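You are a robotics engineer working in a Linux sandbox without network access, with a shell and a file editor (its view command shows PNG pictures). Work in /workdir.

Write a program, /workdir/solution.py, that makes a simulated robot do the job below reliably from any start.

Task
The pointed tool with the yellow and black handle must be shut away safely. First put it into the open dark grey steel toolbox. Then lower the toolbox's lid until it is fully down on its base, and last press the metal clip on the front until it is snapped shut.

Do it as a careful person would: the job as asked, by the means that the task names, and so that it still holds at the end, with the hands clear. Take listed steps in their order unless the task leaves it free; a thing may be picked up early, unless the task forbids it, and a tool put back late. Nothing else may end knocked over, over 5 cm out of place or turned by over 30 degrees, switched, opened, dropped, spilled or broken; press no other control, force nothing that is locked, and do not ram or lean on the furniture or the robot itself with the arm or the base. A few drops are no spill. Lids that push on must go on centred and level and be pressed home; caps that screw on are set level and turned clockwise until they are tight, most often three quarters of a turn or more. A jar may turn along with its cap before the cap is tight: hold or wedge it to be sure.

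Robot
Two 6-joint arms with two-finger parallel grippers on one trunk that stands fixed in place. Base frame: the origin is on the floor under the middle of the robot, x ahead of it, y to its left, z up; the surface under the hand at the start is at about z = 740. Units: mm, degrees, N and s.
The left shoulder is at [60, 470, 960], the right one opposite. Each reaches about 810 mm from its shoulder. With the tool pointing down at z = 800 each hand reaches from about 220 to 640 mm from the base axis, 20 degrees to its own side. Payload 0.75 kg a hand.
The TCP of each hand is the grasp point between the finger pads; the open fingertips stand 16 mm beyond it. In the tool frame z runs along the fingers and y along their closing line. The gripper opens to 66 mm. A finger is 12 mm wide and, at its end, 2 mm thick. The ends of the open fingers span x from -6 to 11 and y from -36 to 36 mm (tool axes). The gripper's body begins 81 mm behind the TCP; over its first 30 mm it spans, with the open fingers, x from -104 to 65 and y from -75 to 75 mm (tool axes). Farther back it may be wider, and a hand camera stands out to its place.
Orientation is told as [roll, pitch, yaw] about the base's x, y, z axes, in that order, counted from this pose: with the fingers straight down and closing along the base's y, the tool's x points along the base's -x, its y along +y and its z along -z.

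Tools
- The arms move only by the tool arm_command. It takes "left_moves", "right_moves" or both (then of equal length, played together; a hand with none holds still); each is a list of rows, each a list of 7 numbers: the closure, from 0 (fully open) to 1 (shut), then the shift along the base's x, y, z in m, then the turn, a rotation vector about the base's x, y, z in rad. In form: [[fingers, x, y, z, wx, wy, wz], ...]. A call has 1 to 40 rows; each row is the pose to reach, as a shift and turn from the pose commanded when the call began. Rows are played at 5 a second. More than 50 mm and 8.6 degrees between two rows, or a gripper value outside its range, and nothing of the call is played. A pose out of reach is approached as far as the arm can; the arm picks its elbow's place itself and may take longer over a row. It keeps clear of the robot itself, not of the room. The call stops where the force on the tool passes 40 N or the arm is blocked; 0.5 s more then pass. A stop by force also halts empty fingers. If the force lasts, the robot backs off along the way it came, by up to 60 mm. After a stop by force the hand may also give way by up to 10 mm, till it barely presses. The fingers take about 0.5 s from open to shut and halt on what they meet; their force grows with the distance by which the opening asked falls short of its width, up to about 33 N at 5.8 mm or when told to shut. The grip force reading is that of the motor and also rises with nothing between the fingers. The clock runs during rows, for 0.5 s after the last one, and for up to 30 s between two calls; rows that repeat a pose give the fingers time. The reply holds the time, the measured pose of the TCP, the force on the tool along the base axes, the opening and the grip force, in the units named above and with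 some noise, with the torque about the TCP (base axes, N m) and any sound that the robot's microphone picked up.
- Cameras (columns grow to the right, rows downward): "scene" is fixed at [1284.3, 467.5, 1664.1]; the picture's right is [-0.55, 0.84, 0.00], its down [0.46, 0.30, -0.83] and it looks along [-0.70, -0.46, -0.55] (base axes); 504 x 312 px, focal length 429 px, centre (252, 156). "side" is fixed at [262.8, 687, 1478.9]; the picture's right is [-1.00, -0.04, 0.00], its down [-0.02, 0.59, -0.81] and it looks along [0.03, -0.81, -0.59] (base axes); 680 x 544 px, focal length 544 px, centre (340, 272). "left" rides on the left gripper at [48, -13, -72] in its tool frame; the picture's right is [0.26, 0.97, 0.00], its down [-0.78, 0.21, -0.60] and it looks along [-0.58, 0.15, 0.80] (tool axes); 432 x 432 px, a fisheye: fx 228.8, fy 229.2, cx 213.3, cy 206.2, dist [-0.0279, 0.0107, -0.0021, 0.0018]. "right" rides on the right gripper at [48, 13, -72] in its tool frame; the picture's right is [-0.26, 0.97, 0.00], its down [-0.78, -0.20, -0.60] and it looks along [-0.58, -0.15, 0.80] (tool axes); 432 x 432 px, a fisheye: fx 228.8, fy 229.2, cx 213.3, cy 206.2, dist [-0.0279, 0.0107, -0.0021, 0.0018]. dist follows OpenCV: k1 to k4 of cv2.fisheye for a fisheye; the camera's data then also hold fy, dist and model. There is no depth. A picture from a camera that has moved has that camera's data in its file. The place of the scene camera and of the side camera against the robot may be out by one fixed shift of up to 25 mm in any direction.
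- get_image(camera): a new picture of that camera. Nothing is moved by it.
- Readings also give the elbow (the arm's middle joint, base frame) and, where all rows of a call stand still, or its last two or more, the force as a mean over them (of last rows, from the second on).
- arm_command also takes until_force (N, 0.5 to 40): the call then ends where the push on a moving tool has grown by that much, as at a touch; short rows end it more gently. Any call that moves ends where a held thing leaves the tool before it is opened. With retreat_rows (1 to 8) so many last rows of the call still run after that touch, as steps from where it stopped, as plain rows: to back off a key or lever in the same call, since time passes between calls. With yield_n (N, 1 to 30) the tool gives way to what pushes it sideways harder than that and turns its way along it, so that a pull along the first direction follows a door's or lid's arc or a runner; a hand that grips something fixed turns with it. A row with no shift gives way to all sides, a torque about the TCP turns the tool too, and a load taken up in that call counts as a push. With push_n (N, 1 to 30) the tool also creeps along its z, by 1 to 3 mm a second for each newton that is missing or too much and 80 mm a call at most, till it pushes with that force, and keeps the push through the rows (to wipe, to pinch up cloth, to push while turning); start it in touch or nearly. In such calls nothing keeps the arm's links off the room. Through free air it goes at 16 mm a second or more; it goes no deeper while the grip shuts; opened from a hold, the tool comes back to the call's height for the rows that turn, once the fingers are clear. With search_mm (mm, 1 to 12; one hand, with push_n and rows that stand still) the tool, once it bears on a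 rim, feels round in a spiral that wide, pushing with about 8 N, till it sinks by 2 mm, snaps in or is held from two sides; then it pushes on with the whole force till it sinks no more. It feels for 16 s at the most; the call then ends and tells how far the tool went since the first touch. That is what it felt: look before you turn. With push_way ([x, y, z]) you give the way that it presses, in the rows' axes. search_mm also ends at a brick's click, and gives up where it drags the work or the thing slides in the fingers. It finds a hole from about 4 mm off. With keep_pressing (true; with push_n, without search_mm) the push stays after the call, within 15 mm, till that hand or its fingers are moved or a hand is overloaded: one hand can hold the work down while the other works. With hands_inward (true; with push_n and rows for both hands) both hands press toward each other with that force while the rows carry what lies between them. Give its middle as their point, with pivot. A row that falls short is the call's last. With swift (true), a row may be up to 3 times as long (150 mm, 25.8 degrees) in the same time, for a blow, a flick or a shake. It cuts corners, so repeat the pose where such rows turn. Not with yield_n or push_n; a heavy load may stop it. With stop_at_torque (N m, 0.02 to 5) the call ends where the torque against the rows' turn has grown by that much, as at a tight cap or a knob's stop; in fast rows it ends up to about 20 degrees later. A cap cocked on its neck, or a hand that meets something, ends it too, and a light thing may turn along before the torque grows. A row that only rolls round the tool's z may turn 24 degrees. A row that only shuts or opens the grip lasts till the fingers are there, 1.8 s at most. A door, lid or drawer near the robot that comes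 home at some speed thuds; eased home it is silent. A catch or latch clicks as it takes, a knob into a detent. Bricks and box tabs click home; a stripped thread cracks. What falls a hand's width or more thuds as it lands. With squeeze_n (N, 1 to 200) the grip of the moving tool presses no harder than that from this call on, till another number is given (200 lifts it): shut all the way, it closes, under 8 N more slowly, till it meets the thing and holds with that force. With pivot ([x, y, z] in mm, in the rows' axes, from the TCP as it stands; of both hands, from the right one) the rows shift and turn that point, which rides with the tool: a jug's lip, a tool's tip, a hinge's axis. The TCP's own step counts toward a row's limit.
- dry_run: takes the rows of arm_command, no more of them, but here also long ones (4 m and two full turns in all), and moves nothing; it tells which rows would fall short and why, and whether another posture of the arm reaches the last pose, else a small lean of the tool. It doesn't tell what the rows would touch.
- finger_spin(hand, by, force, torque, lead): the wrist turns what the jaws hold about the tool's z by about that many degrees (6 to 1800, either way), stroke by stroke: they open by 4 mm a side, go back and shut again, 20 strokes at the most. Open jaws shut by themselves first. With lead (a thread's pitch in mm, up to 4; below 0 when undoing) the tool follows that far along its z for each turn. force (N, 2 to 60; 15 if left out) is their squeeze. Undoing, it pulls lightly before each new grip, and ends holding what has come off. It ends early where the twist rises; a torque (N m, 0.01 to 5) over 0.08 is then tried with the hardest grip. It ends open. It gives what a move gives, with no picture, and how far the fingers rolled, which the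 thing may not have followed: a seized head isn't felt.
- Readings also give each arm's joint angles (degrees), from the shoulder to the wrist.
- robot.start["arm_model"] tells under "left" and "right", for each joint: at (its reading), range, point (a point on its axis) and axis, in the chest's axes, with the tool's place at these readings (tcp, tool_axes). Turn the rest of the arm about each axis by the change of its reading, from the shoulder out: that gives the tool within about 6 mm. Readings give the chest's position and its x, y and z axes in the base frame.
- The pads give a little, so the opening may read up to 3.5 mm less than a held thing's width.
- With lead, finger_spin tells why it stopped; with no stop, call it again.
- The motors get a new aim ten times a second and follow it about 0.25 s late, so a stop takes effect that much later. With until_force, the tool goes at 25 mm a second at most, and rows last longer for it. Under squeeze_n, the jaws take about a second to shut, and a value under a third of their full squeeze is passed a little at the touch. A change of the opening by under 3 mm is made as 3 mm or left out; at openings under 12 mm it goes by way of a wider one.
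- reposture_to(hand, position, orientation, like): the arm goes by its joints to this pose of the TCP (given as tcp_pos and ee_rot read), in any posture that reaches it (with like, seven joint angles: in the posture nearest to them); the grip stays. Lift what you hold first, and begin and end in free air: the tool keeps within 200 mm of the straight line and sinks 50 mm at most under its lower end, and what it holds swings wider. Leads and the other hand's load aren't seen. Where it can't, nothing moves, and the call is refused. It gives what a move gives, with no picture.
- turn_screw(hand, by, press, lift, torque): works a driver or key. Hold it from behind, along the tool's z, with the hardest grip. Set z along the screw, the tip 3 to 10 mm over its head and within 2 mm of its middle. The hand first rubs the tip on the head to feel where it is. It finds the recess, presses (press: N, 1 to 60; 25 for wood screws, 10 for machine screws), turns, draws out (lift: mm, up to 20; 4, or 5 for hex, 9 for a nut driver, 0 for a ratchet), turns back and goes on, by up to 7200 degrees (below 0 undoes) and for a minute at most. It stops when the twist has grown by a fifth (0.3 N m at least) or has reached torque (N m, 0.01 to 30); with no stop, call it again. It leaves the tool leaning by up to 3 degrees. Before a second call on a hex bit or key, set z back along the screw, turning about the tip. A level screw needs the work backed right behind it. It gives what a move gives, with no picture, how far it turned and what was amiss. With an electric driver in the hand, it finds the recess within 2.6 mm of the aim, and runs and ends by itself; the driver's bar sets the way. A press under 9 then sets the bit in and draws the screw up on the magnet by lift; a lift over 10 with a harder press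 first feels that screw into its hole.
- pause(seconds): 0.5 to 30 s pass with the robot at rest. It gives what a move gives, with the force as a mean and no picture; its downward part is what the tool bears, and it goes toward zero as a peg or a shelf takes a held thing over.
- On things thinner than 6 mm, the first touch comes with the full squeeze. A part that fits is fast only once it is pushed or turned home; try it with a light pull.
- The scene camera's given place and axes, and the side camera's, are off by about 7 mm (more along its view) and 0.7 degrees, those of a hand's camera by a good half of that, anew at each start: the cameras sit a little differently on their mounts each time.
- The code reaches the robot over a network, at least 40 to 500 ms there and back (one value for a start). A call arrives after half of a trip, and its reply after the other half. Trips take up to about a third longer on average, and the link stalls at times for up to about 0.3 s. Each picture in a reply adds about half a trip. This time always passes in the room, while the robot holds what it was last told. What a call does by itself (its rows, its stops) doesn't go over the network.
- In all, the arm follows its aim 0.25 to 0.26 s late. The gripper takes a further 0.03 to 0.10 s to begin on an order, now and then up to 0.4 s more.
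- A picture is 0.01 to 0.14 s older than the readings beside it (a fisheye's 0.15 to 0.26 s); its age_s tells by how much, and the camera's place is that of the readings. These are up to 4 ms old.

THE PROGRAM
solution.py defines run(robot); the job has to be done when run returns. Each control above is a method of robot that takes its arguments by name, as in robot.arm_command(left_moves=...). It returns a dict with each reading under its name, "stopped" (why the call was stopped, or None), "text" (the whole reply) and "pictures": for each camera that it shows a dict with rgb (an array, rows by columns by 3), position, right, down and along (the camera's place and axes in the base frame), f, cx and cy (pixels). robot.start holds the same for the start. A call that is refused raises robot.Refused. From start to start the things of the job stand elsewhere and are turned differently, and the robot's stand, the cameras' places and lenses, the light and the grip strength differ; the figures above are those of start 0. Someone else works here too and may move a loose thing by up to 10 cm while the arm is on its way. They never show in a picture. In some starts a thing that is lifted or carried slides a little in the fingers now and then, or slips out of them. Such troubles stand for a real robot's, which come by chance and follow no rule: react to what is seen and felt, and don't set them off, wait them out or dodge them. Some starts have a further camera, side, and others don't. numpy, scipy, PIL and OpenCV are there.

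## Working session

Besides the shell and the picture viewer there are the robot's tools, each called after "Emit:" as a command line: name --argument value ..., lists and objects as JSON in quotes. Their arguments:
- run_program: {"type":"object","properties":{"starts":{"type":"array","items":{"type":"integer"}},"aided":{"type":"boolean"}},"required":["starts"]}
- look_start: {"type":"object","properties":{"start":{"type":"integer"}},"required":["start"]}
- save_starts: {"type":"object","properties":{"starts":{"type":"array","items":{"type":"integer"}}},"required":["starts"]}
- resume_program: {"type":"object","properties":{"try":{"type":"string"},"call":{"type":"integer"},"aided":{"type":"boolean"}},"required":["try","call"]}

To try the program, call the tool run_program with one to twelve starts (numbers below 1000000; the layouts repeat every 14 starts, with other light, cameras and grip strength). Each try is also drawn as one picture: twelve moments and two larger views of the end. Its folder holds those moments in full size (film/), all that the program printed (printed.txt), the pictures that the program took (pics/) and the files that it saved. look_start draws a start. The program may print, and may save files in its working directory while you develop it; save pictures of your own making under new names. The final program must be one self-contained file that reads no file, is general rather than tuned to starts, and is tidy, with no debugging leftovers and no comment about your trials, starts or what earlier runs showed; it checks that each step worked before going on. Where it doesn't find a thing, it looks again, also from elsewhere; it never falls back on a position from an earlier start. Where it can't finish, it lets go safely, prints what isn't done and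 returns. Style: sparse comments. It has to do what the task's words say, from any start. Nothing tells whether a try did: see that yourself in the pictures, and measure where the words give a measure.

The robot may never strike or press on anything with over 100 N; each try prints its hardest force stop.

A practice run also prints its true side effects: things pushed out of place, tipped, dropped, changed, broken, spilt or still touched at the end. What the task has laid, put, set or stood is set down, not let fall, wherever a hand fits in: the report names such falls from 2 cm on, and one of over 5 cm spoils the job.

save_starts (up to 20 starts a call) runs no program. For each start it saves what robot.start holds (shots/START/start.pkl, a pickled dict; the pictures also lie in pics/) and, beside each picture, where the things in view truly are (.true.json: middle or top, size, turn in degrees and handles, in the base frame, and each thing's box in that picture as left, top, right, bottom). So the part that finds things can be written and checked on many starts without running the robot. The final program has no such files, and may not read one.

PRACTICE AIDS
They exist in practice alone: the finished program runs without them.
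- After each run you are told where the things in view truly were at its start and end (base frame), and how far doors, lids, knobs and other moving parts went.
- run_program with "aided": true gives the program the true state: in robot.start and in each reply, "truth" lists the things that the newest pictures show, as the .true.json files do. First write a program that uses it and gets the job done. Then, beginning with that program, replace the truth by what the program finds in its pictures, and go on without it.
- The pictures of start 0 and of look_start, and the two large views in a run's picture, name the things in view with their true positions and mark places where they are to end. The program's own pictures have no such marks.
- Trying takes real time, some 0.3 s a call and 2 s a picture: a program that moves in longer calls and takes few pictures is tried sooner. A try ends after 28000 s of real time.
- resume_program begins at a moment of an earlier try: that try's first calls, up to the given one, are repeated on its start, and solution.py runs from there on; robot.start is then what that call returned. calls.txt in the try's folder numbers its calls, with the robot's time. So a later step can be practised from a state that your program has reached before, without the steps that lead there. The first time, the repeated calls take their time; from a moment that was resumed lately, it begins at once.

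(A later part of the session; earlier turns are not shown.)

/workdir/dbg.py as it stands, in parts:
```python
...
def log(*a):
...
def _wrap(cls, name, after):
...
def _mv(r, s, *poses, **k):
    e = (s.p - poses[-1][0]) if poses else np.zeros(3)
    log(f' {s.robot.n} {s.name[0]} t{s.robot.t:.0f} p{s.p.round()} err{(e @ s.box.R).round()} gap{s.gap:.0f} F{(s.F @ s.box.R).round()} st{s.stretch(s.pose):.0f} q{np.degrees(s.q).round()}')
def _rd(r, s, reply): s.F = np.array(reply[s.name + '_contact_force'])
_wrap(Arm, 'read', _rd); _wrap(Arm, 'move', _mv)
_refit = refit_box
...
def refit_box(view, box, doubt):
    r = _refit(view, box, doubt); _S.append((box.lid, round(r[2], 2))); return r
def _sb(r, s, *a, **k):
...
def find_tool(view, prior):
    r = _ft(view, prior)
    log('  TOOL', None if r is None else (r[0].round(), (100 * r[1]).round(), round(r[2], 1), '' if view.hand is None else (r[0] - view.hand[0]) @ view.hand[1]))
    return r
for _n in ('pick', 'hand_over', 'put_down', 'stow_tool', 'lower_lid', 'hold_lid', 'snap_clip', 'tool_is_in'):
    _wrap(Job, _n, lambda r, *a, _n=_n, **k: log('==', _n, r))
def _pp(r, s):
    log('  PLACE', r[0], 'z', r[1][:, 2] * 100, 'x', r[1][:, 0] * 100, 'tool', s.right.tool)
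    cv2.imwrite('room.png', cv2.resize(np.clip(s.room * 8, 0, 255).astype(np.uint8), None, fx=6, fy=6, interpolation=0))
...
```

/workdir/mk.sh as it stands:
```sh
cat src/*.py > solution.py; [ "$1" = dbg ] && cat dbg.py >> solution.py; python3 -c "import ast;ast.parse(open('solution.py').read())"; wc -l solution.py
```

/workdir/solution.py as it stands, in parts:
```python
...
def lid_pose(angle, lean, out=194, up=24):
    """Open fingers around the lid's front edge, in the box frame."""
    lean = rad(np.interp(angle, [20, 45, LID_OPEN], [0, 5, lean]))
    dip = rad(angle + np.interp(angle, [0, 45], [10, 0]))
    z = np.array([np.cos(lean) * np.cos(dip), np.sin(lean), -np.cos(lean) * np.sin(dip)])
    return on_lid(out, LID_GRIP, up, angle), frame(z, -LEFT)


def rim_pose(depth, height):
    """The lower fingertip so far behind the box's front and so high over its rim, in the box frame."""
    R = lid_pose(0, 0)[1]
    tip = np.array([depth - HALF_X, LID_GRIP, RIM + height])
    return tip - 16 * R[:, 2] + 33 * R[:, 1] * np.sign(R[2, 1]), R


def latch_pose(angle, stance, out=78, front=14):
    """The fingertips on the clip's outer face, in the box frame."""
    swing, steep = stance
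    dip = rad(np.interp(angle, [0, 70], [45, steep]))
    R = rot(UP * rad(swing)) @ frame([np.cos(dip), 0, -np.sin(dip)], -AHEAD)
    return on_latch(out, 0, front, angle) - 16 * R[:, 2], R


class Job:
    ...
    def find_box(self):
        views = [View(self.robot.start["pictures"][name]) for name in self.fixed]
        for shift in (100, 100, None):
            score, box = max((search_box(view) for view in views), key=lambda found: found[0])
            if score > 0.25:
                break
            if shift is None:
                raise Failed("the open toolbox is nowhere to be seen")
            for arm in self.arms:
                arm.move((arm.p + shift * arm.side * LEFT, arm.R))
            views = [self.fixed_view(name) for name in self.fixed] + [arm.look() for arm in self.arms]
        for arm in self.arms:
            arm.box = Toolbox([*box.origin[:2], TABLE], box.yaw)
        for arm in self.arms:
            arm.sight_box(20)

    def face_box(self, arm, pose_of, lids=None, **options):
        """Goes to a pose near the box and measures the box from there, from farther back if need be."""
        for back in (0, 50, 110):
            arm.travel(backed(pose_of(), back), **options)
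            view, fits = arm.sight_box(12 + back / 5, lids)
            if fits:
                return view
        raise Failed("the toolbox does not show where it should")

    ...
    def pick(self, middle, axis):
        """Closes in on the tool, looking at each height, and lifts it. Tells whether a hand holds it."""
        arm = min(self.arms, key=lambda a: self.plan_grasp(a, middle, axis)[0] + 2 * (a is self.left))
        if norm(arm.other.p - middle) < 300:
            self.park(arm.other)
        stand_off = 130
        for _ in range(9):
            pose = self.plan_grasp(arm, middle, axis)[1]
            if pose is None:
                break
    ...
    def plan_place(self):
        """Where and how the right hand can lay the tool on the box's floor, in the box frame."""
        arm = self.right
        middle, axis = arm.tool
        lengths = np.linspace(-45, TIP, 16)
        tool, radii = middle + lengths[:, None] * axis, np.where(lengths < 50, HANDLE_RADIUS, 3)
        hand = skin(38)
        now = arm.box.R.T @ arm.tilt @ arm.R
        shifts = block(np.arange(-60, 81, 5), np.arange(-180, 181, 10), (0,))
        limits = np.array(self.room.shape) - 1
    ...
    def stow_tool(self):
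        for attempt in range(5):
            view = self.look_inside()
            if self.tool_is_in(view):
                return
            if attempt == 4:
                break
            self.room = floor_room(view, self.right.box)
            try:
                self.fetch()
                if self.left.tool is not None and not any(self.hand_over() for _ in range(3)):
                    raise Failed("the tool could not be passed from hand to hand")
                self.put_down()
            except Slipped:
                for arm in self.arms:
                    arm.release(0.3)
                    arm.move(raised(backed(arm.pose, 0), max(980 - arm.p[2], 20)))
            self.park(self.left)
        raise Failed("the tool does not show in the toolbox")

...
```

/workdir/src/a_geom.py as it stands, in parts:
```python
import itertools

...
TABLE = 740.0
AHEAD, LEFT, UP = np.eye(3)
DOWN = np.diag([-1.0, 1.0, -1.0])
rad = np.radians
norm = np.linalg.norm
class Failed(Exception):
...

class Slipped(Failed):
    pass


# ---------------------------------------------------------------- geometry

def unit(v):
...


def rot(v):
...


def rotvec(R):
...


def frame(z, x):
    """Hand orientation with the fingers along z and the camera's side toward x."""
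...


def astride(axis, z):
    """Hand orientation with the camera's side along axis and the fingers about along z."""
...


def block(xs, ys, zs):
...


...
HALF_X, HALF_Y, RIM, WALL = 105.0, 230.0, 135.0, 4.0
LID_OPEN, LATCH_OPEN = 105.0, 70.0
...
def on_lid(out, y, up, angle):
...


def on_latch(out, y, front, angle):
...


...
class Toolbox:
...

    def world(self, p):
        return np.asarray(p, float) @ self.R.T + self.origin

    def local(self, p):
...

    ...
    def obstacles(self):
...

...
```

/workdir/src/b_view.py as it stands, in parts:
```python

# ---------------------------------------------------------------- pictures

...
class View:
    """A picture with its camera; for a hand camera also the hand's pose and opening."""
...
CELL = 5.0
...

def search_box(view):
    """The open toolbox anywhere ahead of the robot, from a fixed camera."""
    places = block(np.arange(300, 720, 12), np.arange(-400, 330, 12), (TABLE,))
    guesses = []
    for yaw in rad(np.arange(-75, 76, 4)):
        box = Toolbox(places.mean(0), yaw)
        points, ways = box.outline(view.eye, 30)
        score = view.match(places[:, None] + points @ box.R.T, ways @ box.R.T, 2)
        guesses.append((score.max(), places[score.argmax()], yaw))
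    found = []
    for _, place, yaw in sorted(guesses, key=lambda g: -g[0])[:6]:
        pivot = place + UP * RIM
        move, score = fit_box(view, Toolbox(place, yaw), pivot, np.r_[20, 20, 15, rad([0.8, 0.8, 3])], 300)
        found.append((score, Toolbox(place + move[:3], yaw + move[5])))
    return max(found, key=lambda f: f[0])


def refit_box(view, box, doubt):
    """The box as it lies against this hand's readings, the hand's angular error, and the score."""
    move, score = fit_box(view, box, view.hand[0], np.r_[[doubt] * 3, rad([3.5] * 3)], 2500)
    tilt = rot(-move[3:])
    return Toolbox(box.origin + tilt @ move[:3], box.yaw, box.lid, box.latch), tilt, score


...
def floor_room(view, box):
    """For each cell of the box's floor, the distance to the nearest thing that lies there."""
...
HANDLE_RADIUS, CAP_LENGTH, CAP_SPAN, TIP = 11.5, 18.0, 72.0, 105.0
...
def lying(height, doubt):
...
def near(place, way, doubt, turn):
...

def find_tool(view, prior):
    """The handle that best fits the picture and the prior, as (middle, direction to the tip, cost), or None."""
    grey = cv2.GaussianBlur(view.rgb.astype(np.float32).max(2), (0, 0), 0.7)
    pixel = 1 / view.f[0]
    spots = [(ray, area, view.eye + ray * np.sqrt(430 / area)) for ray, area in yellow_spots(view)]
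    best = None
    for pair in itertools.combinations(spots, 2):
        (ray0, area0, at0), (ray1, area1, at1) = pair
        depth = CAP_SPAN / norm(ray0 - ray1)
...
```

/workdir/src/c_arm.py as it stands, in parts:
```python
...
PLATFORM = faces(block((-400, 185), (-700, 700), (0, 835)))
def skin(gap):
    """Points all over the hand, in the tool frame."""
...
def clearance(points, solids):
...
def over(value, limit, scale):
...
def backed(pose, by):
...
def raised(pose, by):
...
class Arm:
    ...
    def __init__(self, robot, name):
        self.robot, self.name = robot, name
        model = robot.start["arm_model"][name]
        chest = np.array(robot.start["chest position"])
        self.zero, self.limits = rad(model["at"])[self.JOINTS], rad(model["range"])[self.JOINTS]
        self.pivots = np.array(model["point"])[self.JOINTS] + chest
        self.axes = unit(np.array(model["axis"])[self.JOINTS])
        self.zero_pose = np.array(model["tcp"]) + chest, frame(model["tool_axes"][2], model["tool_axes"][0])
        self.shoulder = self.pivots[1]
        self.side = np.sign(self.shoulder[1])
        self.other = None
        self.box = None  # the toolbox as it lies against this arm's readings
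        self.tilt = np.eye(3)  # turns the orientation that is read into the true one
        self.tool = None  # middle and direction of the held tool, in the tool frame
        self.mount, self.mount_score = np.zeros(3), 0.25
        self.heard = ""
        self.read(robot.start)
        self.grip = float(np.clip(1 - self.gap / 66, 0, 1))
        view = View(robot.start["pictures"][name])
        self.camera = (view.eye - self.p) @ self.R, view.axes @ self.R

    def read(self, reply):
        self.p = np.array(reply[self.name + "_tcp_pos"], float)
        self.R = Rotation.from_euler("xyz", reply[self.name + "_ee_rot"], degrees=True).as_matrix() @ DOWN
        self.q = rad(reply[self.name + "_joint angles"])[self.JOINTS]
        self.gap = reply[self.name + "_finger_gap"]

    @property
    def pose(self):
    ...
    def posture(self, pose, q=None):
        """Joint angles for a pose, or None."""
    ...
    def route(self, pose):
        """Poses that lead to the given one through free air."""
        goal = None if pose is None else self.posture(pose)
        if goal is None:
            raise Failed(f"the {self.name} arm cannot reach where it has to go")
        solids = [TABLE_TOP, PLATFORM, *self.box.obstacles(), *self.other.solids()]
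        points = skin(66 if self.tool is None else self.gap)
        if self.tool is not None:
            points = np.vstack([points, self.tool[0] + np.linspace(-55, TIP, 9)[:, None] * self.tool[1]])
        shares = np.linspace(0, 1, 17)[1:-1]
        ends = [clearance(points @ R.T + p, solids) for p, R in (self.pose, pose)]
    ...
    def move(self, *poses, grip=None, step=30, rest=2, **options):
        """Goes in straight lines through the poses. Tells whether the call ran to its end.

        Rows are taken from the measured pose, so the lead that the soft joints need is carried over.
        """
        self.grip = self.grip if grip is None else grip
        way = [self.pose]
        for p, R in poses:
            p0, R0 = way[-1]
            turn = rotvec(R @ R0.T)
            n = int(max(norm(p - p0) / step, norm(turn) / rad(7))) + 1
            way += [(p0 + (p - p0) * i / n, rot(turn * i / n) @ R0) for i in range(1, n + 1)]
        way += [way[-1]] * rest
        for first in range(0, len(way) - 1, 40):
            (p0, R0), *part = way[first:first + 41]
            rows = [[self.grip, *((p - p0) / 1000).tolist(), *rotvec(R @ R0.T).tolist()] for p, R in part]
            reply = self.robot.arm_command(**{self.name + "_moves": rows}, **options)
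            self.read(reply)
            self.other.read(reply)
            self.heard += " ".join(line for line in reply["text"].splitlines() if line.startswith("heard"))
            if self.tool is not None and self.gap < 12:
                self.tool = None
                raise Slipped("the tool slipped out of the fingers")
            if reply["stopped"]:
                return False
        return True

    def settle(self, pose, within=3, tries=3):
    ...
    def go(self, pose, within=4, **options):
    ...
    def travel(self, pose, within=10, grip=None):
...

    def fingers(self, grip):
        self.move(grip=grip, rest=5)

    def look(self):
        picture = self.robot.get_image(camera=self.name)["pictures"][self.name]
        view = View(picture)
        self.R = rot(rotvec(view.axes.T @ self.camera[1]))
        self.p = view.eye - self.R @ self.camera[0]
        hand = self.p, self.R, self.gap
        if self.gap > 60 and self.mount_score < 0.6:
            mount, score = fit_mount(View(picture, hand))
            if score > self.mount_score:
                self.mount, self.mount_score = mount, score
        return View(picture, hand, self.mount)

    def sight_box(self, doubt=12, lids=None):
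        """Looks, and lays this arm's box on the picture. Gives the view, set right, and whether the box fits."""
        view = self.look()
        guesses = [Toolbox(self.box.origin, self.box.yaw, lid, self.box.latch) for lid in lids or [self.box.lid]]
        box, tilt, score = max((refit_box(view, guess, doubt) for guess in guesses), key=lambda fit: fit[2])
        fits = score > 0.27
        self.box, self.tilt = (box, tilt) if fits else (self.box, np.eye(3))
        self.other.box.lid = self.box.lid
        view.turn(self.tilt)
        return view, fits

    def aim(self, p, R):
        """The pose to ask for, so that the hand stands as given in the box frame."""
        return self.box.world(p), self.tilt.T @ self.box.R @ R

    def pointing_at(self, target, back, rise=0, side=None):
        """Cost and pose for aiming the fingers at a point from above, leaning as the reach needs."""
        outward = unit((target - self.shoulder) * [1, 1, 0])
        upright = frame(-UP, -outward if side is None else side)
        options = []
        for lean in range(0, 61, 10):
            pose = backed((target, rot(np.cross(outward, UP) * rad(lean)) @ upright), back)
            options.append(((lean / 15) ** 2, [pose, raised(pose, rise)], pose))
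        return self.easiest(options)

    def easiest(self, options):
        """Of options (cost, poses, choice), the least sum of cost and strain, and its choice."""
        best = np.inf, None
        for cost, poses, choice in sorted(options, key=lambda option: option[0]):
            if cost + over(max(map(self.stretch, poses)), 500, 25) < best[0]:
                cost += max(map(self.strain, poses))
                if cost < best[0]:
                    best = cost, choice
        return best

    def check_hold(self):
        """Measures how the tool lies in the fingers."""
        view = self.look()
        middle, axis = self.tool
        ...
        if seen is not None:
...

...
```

```bash
cd /workdir && python3 - <<'E'
s=open('src/b_view.py').read()
s=s.replace('''def search_box(view):
    """The open toolbox anywhere ahead of the robot, from a fixed camera."""''','''def search_box(view, lid=LID_OPEN, latch=LATCH_OPEN):
    """Score and place of the toolbox, anywhere ahead of the robot."""''')
s=s.replace("box = Toolbox(places.mean(0), yaw)","box = Toolbox(places.mean(0), yaw, lid, latch)")
s=s.replace('''        pivot = place + UP * RIM
        move, score = fit_box(view, Toolbox(place, yaw), pivot, np.r_[20, 20, 15, rad([0.8, 0.8, 3])], 300)
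        found.append((score, Toolbox(place + move[:3], yaw + move[5])))
''','''        box = Toolbox(place, yaw, lid, latch)
        move, score = fit_box(view, box, place + UP * RIM, np.r_[20, 20, 15, rad([0.8, 0.8, 3])], 300)
        found.append((score, box.moved(move[:3], move[5])))
''')
s=s.replace("return Toolbox(box.origin + tilt @ move[:3], box.yaw, box.lid, box.latch), tilt, score","return box.moved(tilt @ move[:3]), tilt, score")
s=s.replace('''def find_tool(view, prior):''','''def held(hand, place, way):
    p, R = hand
    return lambda middle, axis: [*((middle - p) @ R - place) / [20, 1.5, 8], *np.cross(axis @ R, way) / rad([2, 15, 2])]


def find_tool(view, prior):''')
open('src/b_view.py','w').write(s)

s=open('src/a_geom.py').read()
s=s.replace('''class Slipped(Failed):
    pass


''','')
s=s.replace('''    def world(self, p):''','''    def moved(self, shift, turn=0.0):
        return Toolbox(self.origin + shift, self.yaw + turn, self.lid, self.latch)

    def world(self, p):''')
open('src/a_geom.py','w').write(s)

s=open('src/c_arm.py').read()
s=s.replace("self.mount, self.mount_score = np.zeros(3), 0.25","self.mount, self.mount_score = np.zeros(3), 0.45")
s=s.replace("self.mount_score < 0.6","self.mount_score < 0.95")
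s=s.replace('''        self.gap = reply[self.name + "_finger_gap"]
''','''        self.gap = reply[self.name + "_finger_gap"]
        self.force = np.array(reply[self.name + "_contact_force"], float)
''')
s=s.replace('''            if self.tool is not None and self.gap < 12:
                self.tool = None
                raise Slipped("the tool slipped out of the fingers")
''','''            for arm in (self, self.other):
                if arm.tool is not None and arm.gap < 12:
                    arm.tool = None
                    raise Failed("the tool slipped out of the fingers")
''')
s=s.replace('''    def fingers(self, grip):
        self.move(grip=grip, rest=5)
''','''    def fingers(self, grip, squeeze=200):
        self.move(grip=grip, rest=6, squeeze_n=squeeze)

    def withdraw(self):
        """Lets go of anything but the tool and backs out of where the hand works."""
        if self.tool is None and self.grip > 0.4:
            self.fingers(0.35)
        self.move(raised(self.pose, 110) if self.p[2] < TABLE + 120 else backed(self.pose, 70), step=20)
''')
a=s.index("    def sight_box"); b=s.index("    def aim(")
s=s[:a]+'''    def sight_box(self, doubt=12, lids=None):
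        """Looks, and lays this arm's box on the picture. Gives the view, set right, and whether the box fits."""
        view = self.look()
        guesses = [Toolbox(self.box.origin, self.box.yaw, lid, self.box.latch) for lid in lids or [self.box.lid]]
        box, tilt, score = max((refit_box(view, guess, doubt) for guess in guesses), key=lambda fit: fit[2])
        fits = score > 0.27
        self.box, self.tilt = (box, tilt) if fits else (self.box, np.eye(3))
        self.other.box.lid = self.box.lid
        view.turn(self.tilt)
        return view, fits

'''+s[b:]
a=s.index("    def check_hold")
s=s[:a]+'''    def hold(self, middle, axis):
        self.tool = (middle - self.p) @ self.R * [1, 0, 1], unit(axis @ self.R * [1, 0, 1])

    def check_hold(self):
        """Measures how the tool lies in the fingers."""
        view = self.look()
        seen = find_tool(view, held(self.pose, *self.tool))
        if seen is not None:
            self.hold(seen[0], seen[1] * np.sign(seen[1] @ self.R @ self.tool[1]))

    def grasp(self, middle, axis):
        self.fingers(1.0)
        if not 16 < self.gap < 27:
            raise Failed(f"the {self.name} hand missed the tool")
        self.hold(middle, axis)

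    def release(self, grip):
        self.tool = None
        self.fingers(grip)

    def laying(self, way, roll=0):
        """The hand's orientation, from above, in which the held tool lies level and points this way."""
        return rot(way * rad(roll)) @ astride(way, -UP) @ astride(self.tool[1], UP).T
'''
open('src/c_arm.py','w').write(s)
E
cat > src/d_job.py <<'E'


# ---------------------------------------------------------------- the job

MEETING = np.array([390.0, 90.0, 985.0])
LID_GRIP = -195.0
LATCH_UP = 12.0


def clear_of_rim(pose):
    return backed(raised(pose, 80), 85)


def dipped(dip):
    """Fingers toward the box's back and so many degrees down, closing along its length."""
    return frame([np.cos(rad(dip)), 0, -np.sin(rad(dip))], -UP)


def lid_pose(angle, lean, out=194, up=24):
    """Open fingers around the lid's front edge, in the box frame."""
    lean = rad(np.interp(angle, [20, 45, LID_OPEN], [0, 5, lean]))
    dip = rad(angle + np.interp(angle, [0, 45], [10, 0]))
    z = np.array([np.cos(lean) * np.cos(dip), np.sin(lean), -np.cos(lean) * np.sin(dip)])
    return on_lid(out, LID_GRIP, up, angle), frame(z, -LEFT)


def rim_pose(depth, height):
    """The lower fingertip so far behind the box's front and so high over its rim, in the box frame."""
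    R = lid_pose(0, 0)[1]
    tip = np.array([depth - HALF_X, LID_GRIP, RIM + height])
    return tip - 16 * R[:, 2] + 33 * R[:, 1] * np.sign(R[2, 1]), R


def pinch_pose(angle, steep, lean):
    """Fingers at both edges of the clip, in the box frame."""
    dip = np.interp(angle, [LATCH_UP, LATCH_OPEN], [54, steep])
    return on_latch(76, 0, 8, angle), rot(AHEAD * rad(lean)) @ dipped(dip)


def press_pose(front, dip, swing):
    """The fingertips so far in front of the shut clip's upper end, in the box frame."""
    R = rot(UP * rad(swing)) @ dipped(dip)
    return on_latch(78, 0, 15 + front, 0) - 16 * R[:, 2], R


class Job:
    def __init__(self, robot):
        self.robot = robot
        self.arms = self.left, self.right = Arm(robot, "left"), Arm(robot, "right")
        self.left.other, self.right.other = self.right, self.left
        self.fixed = [name for name in robot.start["pictures"] if name not in ("left", "right")]
        self.watched = None  # a fixed camera's name and the box as it shows there
        self.room = None
        self.picked_at = None
        self.shove = 4

    def fixed_view(self, name):
        return View(self.robot.get_image(camera=name)["pictures"][name])

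    @staticmethod
    def park(arm):
        arm.travel((np.array([310.0, 400.0 * arm.side, 1060.0]), DOWN), within=40, grip=0.0)

    # ---- the box

    def find_box(self):
        views = {name: self.fixed_view(name) for name in self.fixed}
        for shift in (100, 100, None):
            score, box, name = max(((*search_box(view), name) for name, view in views.items()), key=lambda f: f[0])
            if score > 0.25:
                break
            if shift is None:
                raise Failed("the open toolbox is nowhere to be seen")
            for arm in self.arms:
                arm.move((arm.p + shift * arm.side * LEFT, arm.R))
            views = {**{name: self.fixed_view(name) for name in self.fixed}, **{a.name: a.look() for a in self.arms}}
        self.watched = (name, box) if name in self.fixed else None
        for arm in self.arms:
            arm.box = Toolbox([*box.origin[:2], TABLE], box.yaw)
        for arm in self.arms:
            arm.sight_box(20)

    def follow_box(self):
        """Tells whether the box has been moved, and if so moves both arms' boxes along."""
        if self.watched is None:
            return False
        name, was = self.watched
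        was.lid, was.latch = self.right.box.lid, self.right.box.latch
        view = self.fixed_view(name)
        stayed = fit_box(view, was, was.origin + UP * RIM, np.r_[5, 5, 5, rad([0.8] * 3)], 0)[1]
        score, now = search_box(view, was.lid, was.latch)
        if score < max(stayed + 0.06, 0.25):
            return False
        self.watched = name, now
        for arm in self.arms:
            arm.box = arm.box.moved((now.origin - was.origin) * [1, 1, 0], now.yaw - was.yaw)
        return True

    def face_box(self, arm, pose_of, lids=None, grip=None):
        """Goes to a pose near the box and measures the box from there, from farther back if need be."""
        for back in (0, 50, 110):
            arm.travel(backed(pose_of(), back), grip=grip)
            if self.follow_box():
                arm.travel(backed(pose_of(), back))
            view, fits = arm.sight_box(12 + back / 5, lids)
            if fits:
                return view
        raise Failed("the toolbox does not show where it should")

    def look_inside(self, y=-120, lids=None):
        arm = self.right
        return self.face_box(arm, lambda: arm.pointing_at(arm.box.world([10, y, 0]), 290, -arm.box.R[:, 1]), lids, 0.0)

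    def note_latch(self, angle):
        for arm in self.arms:
            arm.box.latch = angle

    # ---- the tool

    def viewpoints(self):
        for name in self.fixed:
            yield self.fixed_view(name)
        for arm, x, y in ((self.left, 400, 230), (self.left, 330, 60), (self.right, 280, -180), (self.left, 480, 420),
                          (self.right, 340, -400)):
            try:
                arm.travel(arm.pointing_at(np.array([x, y, TABLE]), 300), within=40, grip=0.0)
            except Failed:
                continue
            yield arm.look()

    @staticmethod
    def plan_grasp(arm, middle, axis):
        axis = unit(axis * [1, 1, 0])
        solids = [PLATFORM, *arm.box.obstacles()]
        points = skin(52)
        body = points[points[:, 2] < -40]
        options = []
        for side, roll, pitch in itertools.product((1, -1), (0, -8, 8, -16, 16, -25, 25), range(-40, 41, 10)):
            R = rot(axis * rad(roll)) @ astride(side * axis, -UP) @ rot(LEFT * rad(pitch))
            p = middle + 19 * side * axis - 7 * R[:, 2]
            room = min(clearance(points @ R.T + p, solids), (body @ R[2]).min() + 19)
            turn = norm(rotvec(R @ arm.R.T))
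            if room > 0:
                cost = (roll / 7) ** 2 + (pitch / 14) ** 2 + over(30, room, 6) + 0.6 * turn
                pose = p, arm.tilt.T @ R
                options.append((cost, [pose, backed(pose, 130)], pose))
        return arm.easiest(options)

    def hover(self, middle, axis):
        """Brings the better hand over the tool. Gives that arm and the tool as its camera shows it, or None."""
        for _ in range(3):
            plans = [(*self.plan_grasp(arm, middle, axis), arm) for arm in self.arms]
            _, pose, arm = min(plans, key=lambda plan: plan[0] + 2 * (plan[2] is self.left))
            if pose is None:
                return None
            if norm(arm.other.p - middle) < 330:
                self.park(arm.other)
            arm.travel(backed(pose, 130), grip=0.0)
            seen = find_tool(arm.sight_box()[0], lying(TABLE + 12, 14))
            if seen is None:
                return None
            change = norm(seen[0] - middle) + 100 * norm(np.cross(seen[1], axis))
            middle, axis = seen[:2]
            if change < 45:
                return arm, middle, axis
        return None

    def pick(self, arm, middle, axis):
        """Closes in on the tool, looking at each height, and lifts it."""
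        for stand_off in (50, 14, 0, 0):
            pose = self.plan_grasp(arm, middle, axis)[1]
            if pose is None:
                raise Failed("the hand finds no room at the tool")
            if stand_off:
                arm.go(backed(pose, stand_off), within=3, grip=0.2, step=15)
            else:
                arm.move(pose, step=5)
            view = arm.look()
            view.turn(arm.tilt)
            seen = find_tool(view, lying(middle[2], 10))
            if seen is None and stand_off == 50:
                raise Failed("the tool has gone from under the hand")
            if seen is not None:
                if norm(seen[0] - middle) + 100 * norm(np.cross(seen[1], axis)) > 35:
                    raise Failed("the tool has moved under the hand")
                middle, axis = seen[0], seen[1] * np.sign(seen[1] @ axis)
            if not stand_off and (np.abs((middle - arm.p) @ view.hand[1] - [-19, 0, 7]) < [9, 8, 4]).all():
                break
        arm.grasp(middle, arm.tilt.T @ axis)
        self.picked_at = middle, unit(axis * [1, 1, 0])
        arm.move(backed(arm.pose, 40), raised(backed(arm.pose, 40), 60), step=20)
        arm.check_hold()

    def fetch(self):
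        for view in self.viewpoints():
            seen = find_tool(view, lying(TABLE + 12, 14))
            found = None if seen is None else self.hover(*seen[:2])
            if found is not None:
                return self.pick(*found)
        raise Failed("the tool is nowhere to be seen within reach")

    def hand_over(self):
        giver, taker = self.left, self.right
        middle, axis = giver.tool
        free_end = axis * np.sign(middle @ axis)
        giver.travel((MEETING, astride(AHEAD, -LEFT) @ astride(free_end, UP).T))
        giver.check_hold()
        middle, axis = giver.p + giver.R @ giver.tool[0], giver.R @ giver.tool[1]
        taken = (giver.p - middle) @ axis
        offset = np.clip(taken - np.copysign(40, taken), -33, 33)
        for stand_off in (120, 50, 0, 0, 0):
            R = astride(axis * np.sign(axis[0]), -giver.R[:, 2])
            pose = backed((middle + offset * axis, R), stand_off + 5)
            if stand_off == 120:
                taker.travel(pose, grip=0.0)
            else:
                taker.go(pose, within=3, step=20 if stand_off else 10)
            seen = find_tool(taker.look(), near(middle, axis, 10 + stand_off / 6, 8))
            if seen is not None:
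                middle, axis = seen[0], seen[1] * np.sign(seen[1] @ axis)
            elif stand_off == 50:
                raise Failed("the right hand does not see the tool in the left")
            if not stand_off and norm((middle + offset * axis - taker.p) @ taker.R - [0, 0, 5]) < 6:
                break
        taker.grasp(middle, axis)
        giver.release(0.0)
        giver.move(backed(giver.pose, 110), step=20)
        taker.check_hold()

    def plan_place(self):
        """Where and how the right hand can lay the tool on the box's floor, in the box frame."""
        arm = self.right
        middle, axis = arm.tool
        lengths = np.linspace(-45, TIP, 16)
        tool, radii = middle + lengths[:, None] * axis, np.where(lengths < 50, HANDLE_RADIUS, 3)
        hand = skin(38)
        now = arm.box.R.T @ arm.tilt @ arm.R
        shifts = block(np.arange(-60, 81, 5), np.arange(-180, 181, 10), (0,))
        limits = np.array(self.room.shape) - 1

        def floor(points):
            cells = np.clip(((points[..., :2] + [HALF_X, HALF_Y]) / CELL).astype(int), 0, limits)
            return self.room[cells[..., 0], cells[..., 1]]

        def walls(points):
            return ([HALF_X - WALL, HALF_Y - WALL] - np.abs(points[..., :2])).min(-1)

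        options = []
        for side, yaw, roll in itertools.product((1, -1), (0, -15, 15), range(-24, 25, 8)):
            R = arm.laying(rot(UP * rad(yaw)) @ LEFT * side, roll)
            places = shifts + UP * (WALL + 13 - (R @ middle)[2])
            parts = hand @ R.T
            height = parts[:, 2] + places[0, 2]
            laid, low, inside = (places[:, None] + v for v in (tool @ R.T, parts[height < 55], parts[height < RIM + 15]))
            to_lid = HALF_X - places[:, 0] - (parts[:, 0] - 0.25 * np.maximum(height - RIM, 0)).max()
            room = np.minimum.reduce([walls(inside).min(1), (walls(laid) - radii).min(1), to_lid])
            cost = (over(22, room, 5) + over(12, (floor(laid) - radii).min(1), 5) + over(12, floor(low).min(1), 5)
                    + (roll / 18) ** 2 + (yaw / 25) ** 2 + 2.5 * (1 - now[:, 0] @ R[:, 0]))
            reach = norm(arm.box.world(places - 200 * R[:, 2]) - arm.shoulder, axis=1)
            for i in np.argsort(cost + over(reach, 500, 25))[:6]:
                pose = arm.aim(places[i], R)
                if room[i] > 0:
                    options.append((cost[i], [pose, clear_of_rim(pose)], (places[i], R)))
        return arm.choose(options, "a free place in the toolbox")

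    def put_down(self):
        arm = self.right
        place = self.plan_place()
        self.face_box(arm, lambda: clear_of_rim(arm.aim(*place)))
        arm.check_hold()
        place = self.plan_place()
        if norm(rotvec(arm.aim(*place)[1] @ arm.R.T)) > 0.5:
            self.face_box(arm, lambda: clear_of_rim(arm.aim(*place)))
        arm.go(clear_of_rim(arm.aim(*place)))
        arm.go(raised(arm.aim(*place), 75), step=15)
        arm.sight_box(6)
        arm.go(raised(arm.aim(*place), 25), step=12)
        arm.lay(arm.aim(*place))
        arm.move(raised(arm.aim(*place), 90), clear_of_rim(arm.aim(*place)), step=20)

    def tool_is_in(self, view):
        box = self.right.box
        seen = find_tool(view, lying(box.origin[2] + 22, 18))
        if seen is None:
            return False
        ends = box.local([seen[0] - 40 * seen[1], seen[0] + 40 * seen[1]])
        return (np.abs(ends) < [HALF_X, HALF_Y, RIM - 40]).all()

    def stow_tool(self):
        if self.left.tool is None and self.right.tool is None:
            view = self.look_inside()
            if self.tool_is_in(view) or self.picked_at is not None and self.tool_is_in(self.look_inside(20)):
                return
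            self.room = floor_room(view, self.right.box)
            self.fetch()
        if self.left.tool is not None:
            self.hand_over()
        self.put_down()
        if not any(self.tool_is_in(self.look_inside(y)) for y in (-120, -60, -170)):
            raise Failed("the tool does not show in the toolbox")

    # ---- the lid

    def lid_is_down(self):
        self.look_inside(lids=[0, LID_OPEN])
        return self.right.box.lid == 0

    def lower_lid(self):
        arm = self.right
        self.park(self.left)
        if arm.box.lid < LID_OPEN and self.lid_is_down():
            return

        def ready(lean):
            return backed(arm.aim(*lid_pose(LID_OPEN, lean, 204, 20)), 65)

        lean = arm.choose([((a / 35) ** 2, [ready(a)], a) for a in range(25, 81, 5)], "the lid")
        self.face_box(arm, lambda: (ready(lean)[0] + arm.box.R @ [-70, -25, 15], ready(lean)[1]), grip=0.0)
        arm.go(ready(lean), within=3, step=20)
        arm.sight_box(6)
        arm.go(ready(lean), within=3, step=10)
        arm.go(arm.aim(*lid_pose(LID_OPEN, lean)), within=6, step=10)
        # The lid tips over onto the lower finger, which takes it down to the rim and slides out.
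        for start, end in ((LID_OPEN, 60), (60, 30), (30, 12)):
            poses = [arm.aim(*lid_pose(a, lean)) for a in np.linspace(start, end, int((start - end) / 2.5) + 2)[1:]]
            if not arm.move(*poses):
                arm.settle(poses[-1], within=10)
        arm.sight_box(lids=[5, 8, 11, 14])
        arm.move(arm.aim(*rim_pose(28, 16)), step=4)
        arm.settle(arm.aim(*rim_pose(28, 16)), within=4, tries=2)
        arm.move(*(arm.aim(*rim_pose(*at)) for at in ((28, -2), (0, -6), (-10, -6), (-30, -3))), step=3)
        arm.move(backed(raised(arm.pose, 35), 20))
        if not self.lid_is_down():
            raise Failed("the lid is still up")

    # ---- the clip

    @staticmethod
    def plan_pinch(arm):
        solids = [PLATFORM, *arm.box.obstacles()[:3]]
        hand = skin(56)
        options = []
        for stance in itertools.product((60, 68, 76), np.array([0, -10, -20]) * arm.side):
            poses = [arm.aim(*pinch_pose(angle, *stance)) for angle in (LATCH_OPEN, LATCH_UP)]
            room = clearance(hand @ poses[0][1].T + poses[0][0], solids)
            cost = ((stance[0] - 66) / 10) ** 2 + (stance[1] / 10) ** 2 + over(28, room, 6)
            options.append((cost, [*poses, backed(poses[0], 70)], stance))
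        return arm.easiest(options)

    def swing_clip(self):
        """Takes the clip by its edges and turns it up to the lid."""
        cost, stance, arm = min(((*self.plan_pinch(arm), arm) for arm in self.arms), key=lambda plan: plan[0])
        if stance is None:
            raise Failed("the clip is out of reach")

        def pinch(angle):
            return arm.aim(*pinch_pose(angle, *stance))

        if norm(arm.other.p - pinch(LATCH_OPEN)[0]) < 300:
            self.park(arm.other)
        view = self.face_box(arm, lambda: backed(pinch(arm.box.latch), 70), grip=0.0)
        angle = latch_angle(view, arm.box)
        self.note_latch(angle)
        if angle < 2 * LATCH_UP:
            return
        arm.go(backed(pinch(angle), 35), within=3, step=15)
        arm.go(pinch(angle), step=10)
        arm.fingers(1.0, squeeze=10)
        if not 26 < arm.gap < 42:
            raise Failed("the fingers missed the clip")
        arm.move(*map(pinch, np.linspace(angle, LATCH_UP, int((angle - LATCH_UP) / 3) + 2)[1:]))
        arm.fingers(0.0)
        self.note_latch(LATCH_UP)
        arm.move(backed(arm.pose, 70), step=20)

    def hold_lid(self):
        """Presses the lid down in line with the clip, which also keeps the box from sliding."""
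        arm = self.right

        def spot():
            return arm.pointing_at(arm.box.world(on_lid(85, -118, 55, 0)), 16)

        self.face_box(arm, lambda: raised(spot(), 85), grip=0.0)
        arm.go(raised(spot(), 12), within=5, grip=1.0, step=15)
        arm.move(spot(), step=4)
        for _ in range(10):
            if arm.force[2] > 21 or not arm.move(raised(arm.pose, -4), step=3):
                break
        if arm.force[2] < 12 or abs(arm.p[2] - spot()[0][2]) > 18:
            raise Failed("the lid is not felt fully down")

    def press_clip(self):
        arm = self.left
        solids = [PLATFORM, *arm.other.solids()]
        options = []
        for stance in itertools.product((45, 52, 60), (15, 0, -15, -30, -45)):
            poses = [arm.aim(*press_pose(front, *stance)) for front in (0, 45)]
            room = min(clearance(skin(10) @ R.T + p, solids) for p, R in poses)
            options.append((((stance[0] - 45) / 10) ** 2 + (stance[1] / 22) ** 2 + over(30, room, 6), poses, stance))
        stance = arm.choose(options, "the clip")

        def press(front):
            return arm.aim(*press_pose(front, *stance))

        self.note_latch(latch_angle(self.face_box(arm, lambda: backed(press(45), 35), grip=0.0), arm.box))
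        if arm.box.latch > 2 * LATCH_UP:
            raise Failed("the clip has not been turned up")
        arm.go(press(42), within=3, grip=0.85, step=12)
        arm.heard = ""
        arm.move(press(4), step=6)
        forward = arm.box.R[:, 0]
        while "click" not in arm.heard and (arm.p - press(0)[0]) @ forward < 16:
            stroke = self.shove if norm(arm.force) > 30 else 3
            if not arm.move((arm.p + stroke * forward, arm.R), step=stroke + 1) or norm(arm.force) > 45:
                break
        self.shove = min(self.shove + 3, 10)
        arm.move(press(45), backed(press(45), 35), step=15)
        self.note_latch(0)
        arm.fingers(0.0)
        view, fits = arm.sight_box()
        if "click" not in arm.heard or fits and latch_angle(view, arm.box) > LATCH_UP:
            raise Failed("the clip has not snapped shut")

    def snap_clip(self):
        if self.right.box.latch > 2 * LATCH_UP:
            self.swing_clip()
        self.hold_lid()
        self.press_clip()

    # ---- the whole

    def attempt(self, step, tries):
        """Does a step, and after a mishap takes it up again from where things stand."""
        for left in reversed(range(tries)):
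            try:
                return step()
            except (Failed, self.robot.Refused):
                self.withdraw()
                if not left:
                    raise

    def withdraw(self):
        for arm in self.arms:
            with contextlib.suppress(Failed, self.robot.Refused):
                arm.withdraw()

    def set_tool_aside(self, arm):
        options = []
        places = [self.picked_at, (arm.box.world([-175, -170, 12]), arm.box.R[:, 1])]
        for (place, way), side in itertools.product(places, (1, -1)):
            R = arm.laying(side * way)
            pose = place - R @ arm.tool[0], R
            options.append((0, [pose, raised(pose, 120)], pose))
        pose = arm.choose(options, "the table")
        arm.travel(raised(pose, 120))
        arm.go(raised(pose, 25), step=15)
        arm.lay(pose)
        arm.withdraw()

    def stand_back(self):
        for arm in self.arms:
            with contextlib.suppress(Failed, self.robot.Refused):
                if arm.tool is not None:
                    self.set_tool_aside(arm)
                if arm.box is not None:
                    self.park(arm)


def run(robot):
    job = Job(robot)
    steps = [("find the toolbox", job.find_box, 1), ("put the tool into the toolbox", job.stow_tool, 8),
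             ("lower the lid", job.lower_lid, 3), ("press the clip shut", job.snap_clip, 4)]
    try:
        while steps:
            job.attempt(*steps[0][1:])
            steps.pop(0)
        job.withdraw()
    except (Failed, robot.Refused) as trouble:
        print(f"Not done: {', '.join(step[0] for step in steps)} ({trouble})")
    job.stand_back()
E
python3 - <<'E'
s=open('/workdir/src/c_arm.py').read()
a=s.index("    def pointing_at"); b=s.index("    def easiest")
s=s[:a]+'''    def pointing_at(self, target, back, side=None):
        """A pose that aims the fingers at a point from above, leaning as the reach needs."""
        outward = unit((target - self.shoulder) * [1, 1, 0])
        upright = frame(-UP, -outward if side is None else side)
        options = []
        for lean in range(0, 61, 10):
            pose = backed((target, rot(np.cross(outward, UP) * rad(lean)) @ upright), back)
            options.append(((lean / 15) ** 2, [pose], pose))
        return self.choose(options, "where it has to go")

'''+s[b:]
s=s.replace('''    def hold(self, middle, axis):''','''    def choose(self, options, what):
        choice = self.easiest(options)[1]
        if choice is None:
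            raise Failed(f"the {self.name} arm cannot reach {what}")
        return choice

    def hold(self, middle, axis):''')
s=s.replace("goal = None if pose is None else self.posture(pose)","goal = self.posture(pose)")
s+='''
    def lay(self, pose):
        """Lowers the tool from just above the pose, lets go and lifts the fingers off it."""
        for _ in range(2):
            if not self.move(pose, step=5) or self.p[2] < pose[0][2] + 5 or self.force[2] > 15:
                break
        self.release(0.45)
        self.move(raised(self.pose, 35), step=10, rest=0)
'''
open('/workdir/src/c_arm.py','w').write(s)
s=open('/workdir/src/a_geom.py').read()
s=s.replace("import itertools","import contextlib\nimport itertools",1)
open('/workdir/src/a_geom.py','w').write(s)
s=open('/workdir/dbg.py').read()
s=s.replace("def _rd(r, s, reply): s.F = np.array(reply[s.name + '_contact_force'])\n_wrap(Arm, 'read', _rd); ","")
s=s.replace("F{(s.F @ s.box.R).round()}","F{(s.force @ s.box.R).round()} oF{(s.other.force @ s.box.R).round()}")
s=s.replace("""for _n in ('pick', 'hand_over', 'put_down', 'stow_tool', 'lower_lid', 'hold_lid', 'snap_clip', 'tool_is_in'):
    _wrap(Job, _n, lambda r, *a, _n=_n, **k: log('==', _n, r))""","""for _n in ('pick', 'hand_over', 'put_down', 'stow_tool', 'lower_lid', 'hold_lid', 'swing_clip', 'snap_clip', 'tool_is_in', 'follow_box'):
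    _wrap(Job, _n, lambda r, *a, _n=_n, **k: log('==', _n, r))
def _fi(s, *a):
    log('!!!! FAILED', a); Exception.__init__(s, *a)
Failed.__init__ = _fi
_la = latch_angle
def latch_angle(view, box):
    r = _la(view, box); log('  LATCH', r); return r
_sr = search_box
def search_box(view, *a):
    r = _sr(view, *a); log('  SEARCH', round(float(r[0]), 2), r[1].origin, round(float(np.degrees(r[1].yaw)), 1)); return r
_fb = fit_box
def fit_box(view, box, pivot, sigma, samples):
    r = _fb(view, box, pivot, sigma, samples)
    if not samples: log('  STAY', round(float(r[1]), 2))
    return r
_wrap(Arm, 'check_hold', lambda r, s: log('  HELD', s.name, s.tool[0], (100 * s.tool[1]).round()))""")
s=s.replace("_S.append((box.lid, round(r[2], 2)))","_S.append((int(box.lid), round(float(r[2]), 2)))")
s=s.replace("(r[0].round(), (100 * r[1]).round(), round(r[2], 1), '' if view.hand is None else (r[0] - view.hand[0]) @ view.hand[1]))","f'{r[0].round()} {(100 * r[1]).round()} {r[2]:.1f} {0 if view.hand is None else (r[0] - view.hand[0]) @ view.hand[1]}')")
s=s.replace(", 'tool', s.right.tool)",")")
open('/workdir/dbg.py','w').write(s)
E
sh mk.sh dbg
```

```text
1336 solution.py
```

```bash
cd /workdir && python3 - <<'E'
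s=open('src/c_arm.py').read()
s=s.replace('''        if not 16 < self.gap < 27:
''','''        if not 16 < self.gap < 27:
            self.fingers(0.2)
''')
open('src/c_arm.py','w').write(s)
E
sh mk.sh dbg; python3 -m pyflakes solution.py 2>/dev/null | head
```

```text
1337 solution.py
```

Emit:
run_program --starts '[0,4,10]'

```text
start 0: the program ran to its end; ended at 275 s after 117 calls; force stops 0; side effects: none; picture: runs/010_start0/film.png
truly, at the start (base frame, mm): punch-down tool middle [398.0, 190.0, 752.0], turned 131.0 degrees; steel toolbox middle [483.0, -140.0, 807.0], turned -125.0 degrees; steel toolbox lid middle [613.0, -231.0, 970.0], turned to 105.0 degrees (shut 0.0, open 105.0); toolbox latch middle [319.0, -105.0, 809.0], turned to 70.0 degrees (shut 0.0, open 70.0); wire nut middle [354.0, -262.0, 755.0], turned -119.0 degrees; wire nut middle [373.0, -234.0, 755.0], turned -124.0 degrees; pull grip box middle [426.0, -192.0, 764.0], turned -127.0 degrees; screwdriver middle [390.0, -144.0, 756.0], turned -126.0 degrees; wall plate middle [506.0, -132.0, 747.0], turned -123.0 degrees
truly, at the end (base frame, mm): steel toolbox middle [482.0, -140.0, 807.0], turned -125.0 degrees; steel toolbox lid middle [482.0, -140.0, 904.0], turned to -0.0 degrees (shut 0.0, open 105.0); toolbox latch middle [350.0, -126.0, 846.0], turned to 0.0 degrees (shut 0.0, open 70.0); keystone jack middle [566.0, -470.0, 755.0], turned -98.0 degrees; keystone jack middle [567.0, -501.0, 755.0], turned -107.0 degrees; white test lead middle [551.0, 324.0, 743.0]; keystone jack middle [571.0, -537.0, 755.0], turned -114.0 degrees; keystone jack middle [618.0, -472.0, 755.0], turned -108.0 degrees; keystone jack middle [616.0, -504.0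, 755.0], turned -97.0 degrees
truly, parts that move: steel toolbox lid turns from 0 (shut) to 105 (open) degrees: 105 at the start, -0 to 105 on the way, -0 at the end; toolbox latch turns from 0 (shut) to 70 (open) degrees: 70 at the start, -0 to 70 on the way, 0 at the end; insert press power switch turns from -24 (shut) to 24 (open) degrees: -24 at the start, -24 to -24 on the way, -24 at the end; white lead first plug latch tab turns from 0 (shut) to 7 (open) degrees: -0 at the start, -0 to -0 on the way, -0 at the end; insert press handle slides from 0 (shut) to 62 (open) mm: -0 at the start, -0 to -0 on the way, -0 at the end; cell tester test button slides from 0 (shut) to 3 (open) mm: -0 at the start, -0 to -0 on the way, -0 at the end

start 4: the program ran to its end; ended at 317 s after 128 calls; force stops 0; side effects: none; picture: runs/010_start4/film.png
truly, at the start (base frame, mm): punch-down tool middle [408.0, 221.0, 752.0], turned 153.0 degrees; steel toolbox middle [457.0, -105.0, 807.0], turned -97.0 degrees; steel toolbox lid middle [615.0, -124.0, 970.0], turned to 105.0 degrees (shut 0.0, open 105.0); toolbox latch middle [296.0, -152.0, 809.0], turned to 70.0 degrees (shut 0.0, open 70.0); wire nut middle [401.0, -274.0, 755.0], turned -90.0 degrees; wire nut middle [405.0, -240.0, 755.0], turned -96.0 degrees; pull grip box middle [432.0, -178.0, 764.0], turned -99.0 degrees; screwdriver middle [377.0, -153.0, 756.0], turned -98.0 degrees; outlet box middle [469.0, -3.0, 778.0], turned -97.0 degrees; cable tie roll middle [465.0, 70.0, 753.0], turned -98.0 degrees; wall plate middle [474.0, -87.0, 747.0], turned -94.0 degrees
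truly, at the end (base frame, mm): punch-down tool middle [465.0, -245.0, 756.0], turned -102.0 degrees; steel toolbox middle [458.0, -107.0, 807.0], turned -96.0 degrees; steel toolbox lid middle [458.0, -107.0, 904.0], turned to -0.0 degrees (shut 0.0, open 105.0); toolbox latch middle [336.0, -160.0, 846.0], turned to 0.0 degrees (shut 0.0, open 70.0); wire nut middle [404.0, -276.0, 755.0], turned -90.0 degrees; wire nut middle [407.0, -242.0, 755.0], turned -95.0 degrees; pull grip box middle [401.0, -174.0, 764.0], turned -104.0 degrees; keystone jack middle [566.0, -420.0, 755.0], turned -98.0 degrees; white test lead middle [551.0, 374.0, 743.0]; keystone jack middle [567.0, -451.0, 755.0], turned -107.0 degrees; white lead second plug middle [532.0, 523.0, 746.0], turned 0.0 degrees; keystone jack middle [571.0, -487.0, 755.0], turned -114.0 degrees; screwdriver middle [368.0, -154.0, 756.0], turned -104.0 degrees; white lead first plug middle [572.0, 498.0, 746.0], turned 0.0 degrees; keystone jack middle [618.0, -422.0, 755.0], turned -108.0 degrees; keystone jack middle [616.0, -455.0, 755.0], turned -97.0 degrees
truly, parts that move: steel toolbox lid turns from 0 (shut) to 105 (open) degrees: 105 at the start, -0 to 105 on the way, -0 at the end; toolbox latch turns from 0 (shut) to 70 (open) degrees: 70 at the start, -0 to 70 on the way, 0 at the end; white lead first plug latch tab turns from 0 (shut) to 7 (open) degrees: -0 at the start, -0 to -0 on the way, -0 at the end; insert press handle slides from 0 (shut) to 62 (open) mm: -0 at the start, -0 to -0 on the way, -0 at the end; cell tester test button slides from 0 (shut) to 3 (open) mm: -0 at the start, -0 to -0 on the way, -0 at the end

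start 10: the program ran to its end; ended at 292 s after 122 calls; force stops 1, the hardest at 40 N; side effects: none; picture: runs/010_start10/film.png
truly, at the start (base frame, mm): punch-down tool middle [471.0, 273.0, 752.0], turned 159.0 degrees; steel toolbox middle [533.0, -40.0, 807.0], turned -125.0 degrees; steel toolbox lid middle [663.0, -131.0, 970.0], turned to 105.0 degrees (shut 0.0, open 105.0); toolbox latch middle [369.0, -5.0, 809.0], turned to 70.0 degrees (shut 0.0, open 70.0); wire nut middle [404.0, -162.0, 755.0], turned -119.0 degrees; wire nut middle [423.0, -134.0, 755.0], turned -124.0 degrees; screwdriver middle [440.0, -44.0, 756.0], turned -126.0 degrees; pull grip box middle [476.0, -92.0, 764.0], turned -127.0 degrees
truly, at the end (base frame, mm): steel toolbox middle [533.0, -40.0, 807.0], turned -125.0 degrees; steel toolbox lid middle [533.0, -40.0, 904.0], turned to -0.0 degrees (shut 0.0, open 105.0); toolbox latch middle [401.0, -27.0, 846.0], turned to 0.0 degrees (shut 0.0, open 70.0); white test lead middle [601.0, 424.0, 743.0]; keystone jack middle [617.0, -401.0, 755.0], turned -107.0 degrees; keystone jack middle [616.0, -370.0, 755.0], turned -98.0 degrees; keystone jack middle [621.0, -437.0, 755.0], turned -114.0 degrees
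truly, parts that move: steel toolbox lid turns from 0 (shut) to 105 (open) degrees: 105 at the start, -0 to 105 on the way, -0 at the end; toolbox latch turns from 0 (shut) to 70 (open) degrees: 70 at the start, -0 to 70 on the way, 0 at the end; insert press power switch turns from -24 (shut) to 24 (open) degrees: -24 at the start, -24 to -24 on the way, -24 at the end; white lead first plug latch tab turns from 0 (shut) to 7 (open) degrees: -0 at the start, -0 to -0 on the way, -0 at the end; white lead second plug latch tab turns from 0 (shut) to 7 (open) degrees: -0 at the start, -0 to -0 on the way, -0 at the end; cell tester test button slides from 0 (shut) to 3 (open) mm: -0 at the start, -0 to -0 on the way, -0 at the end
```

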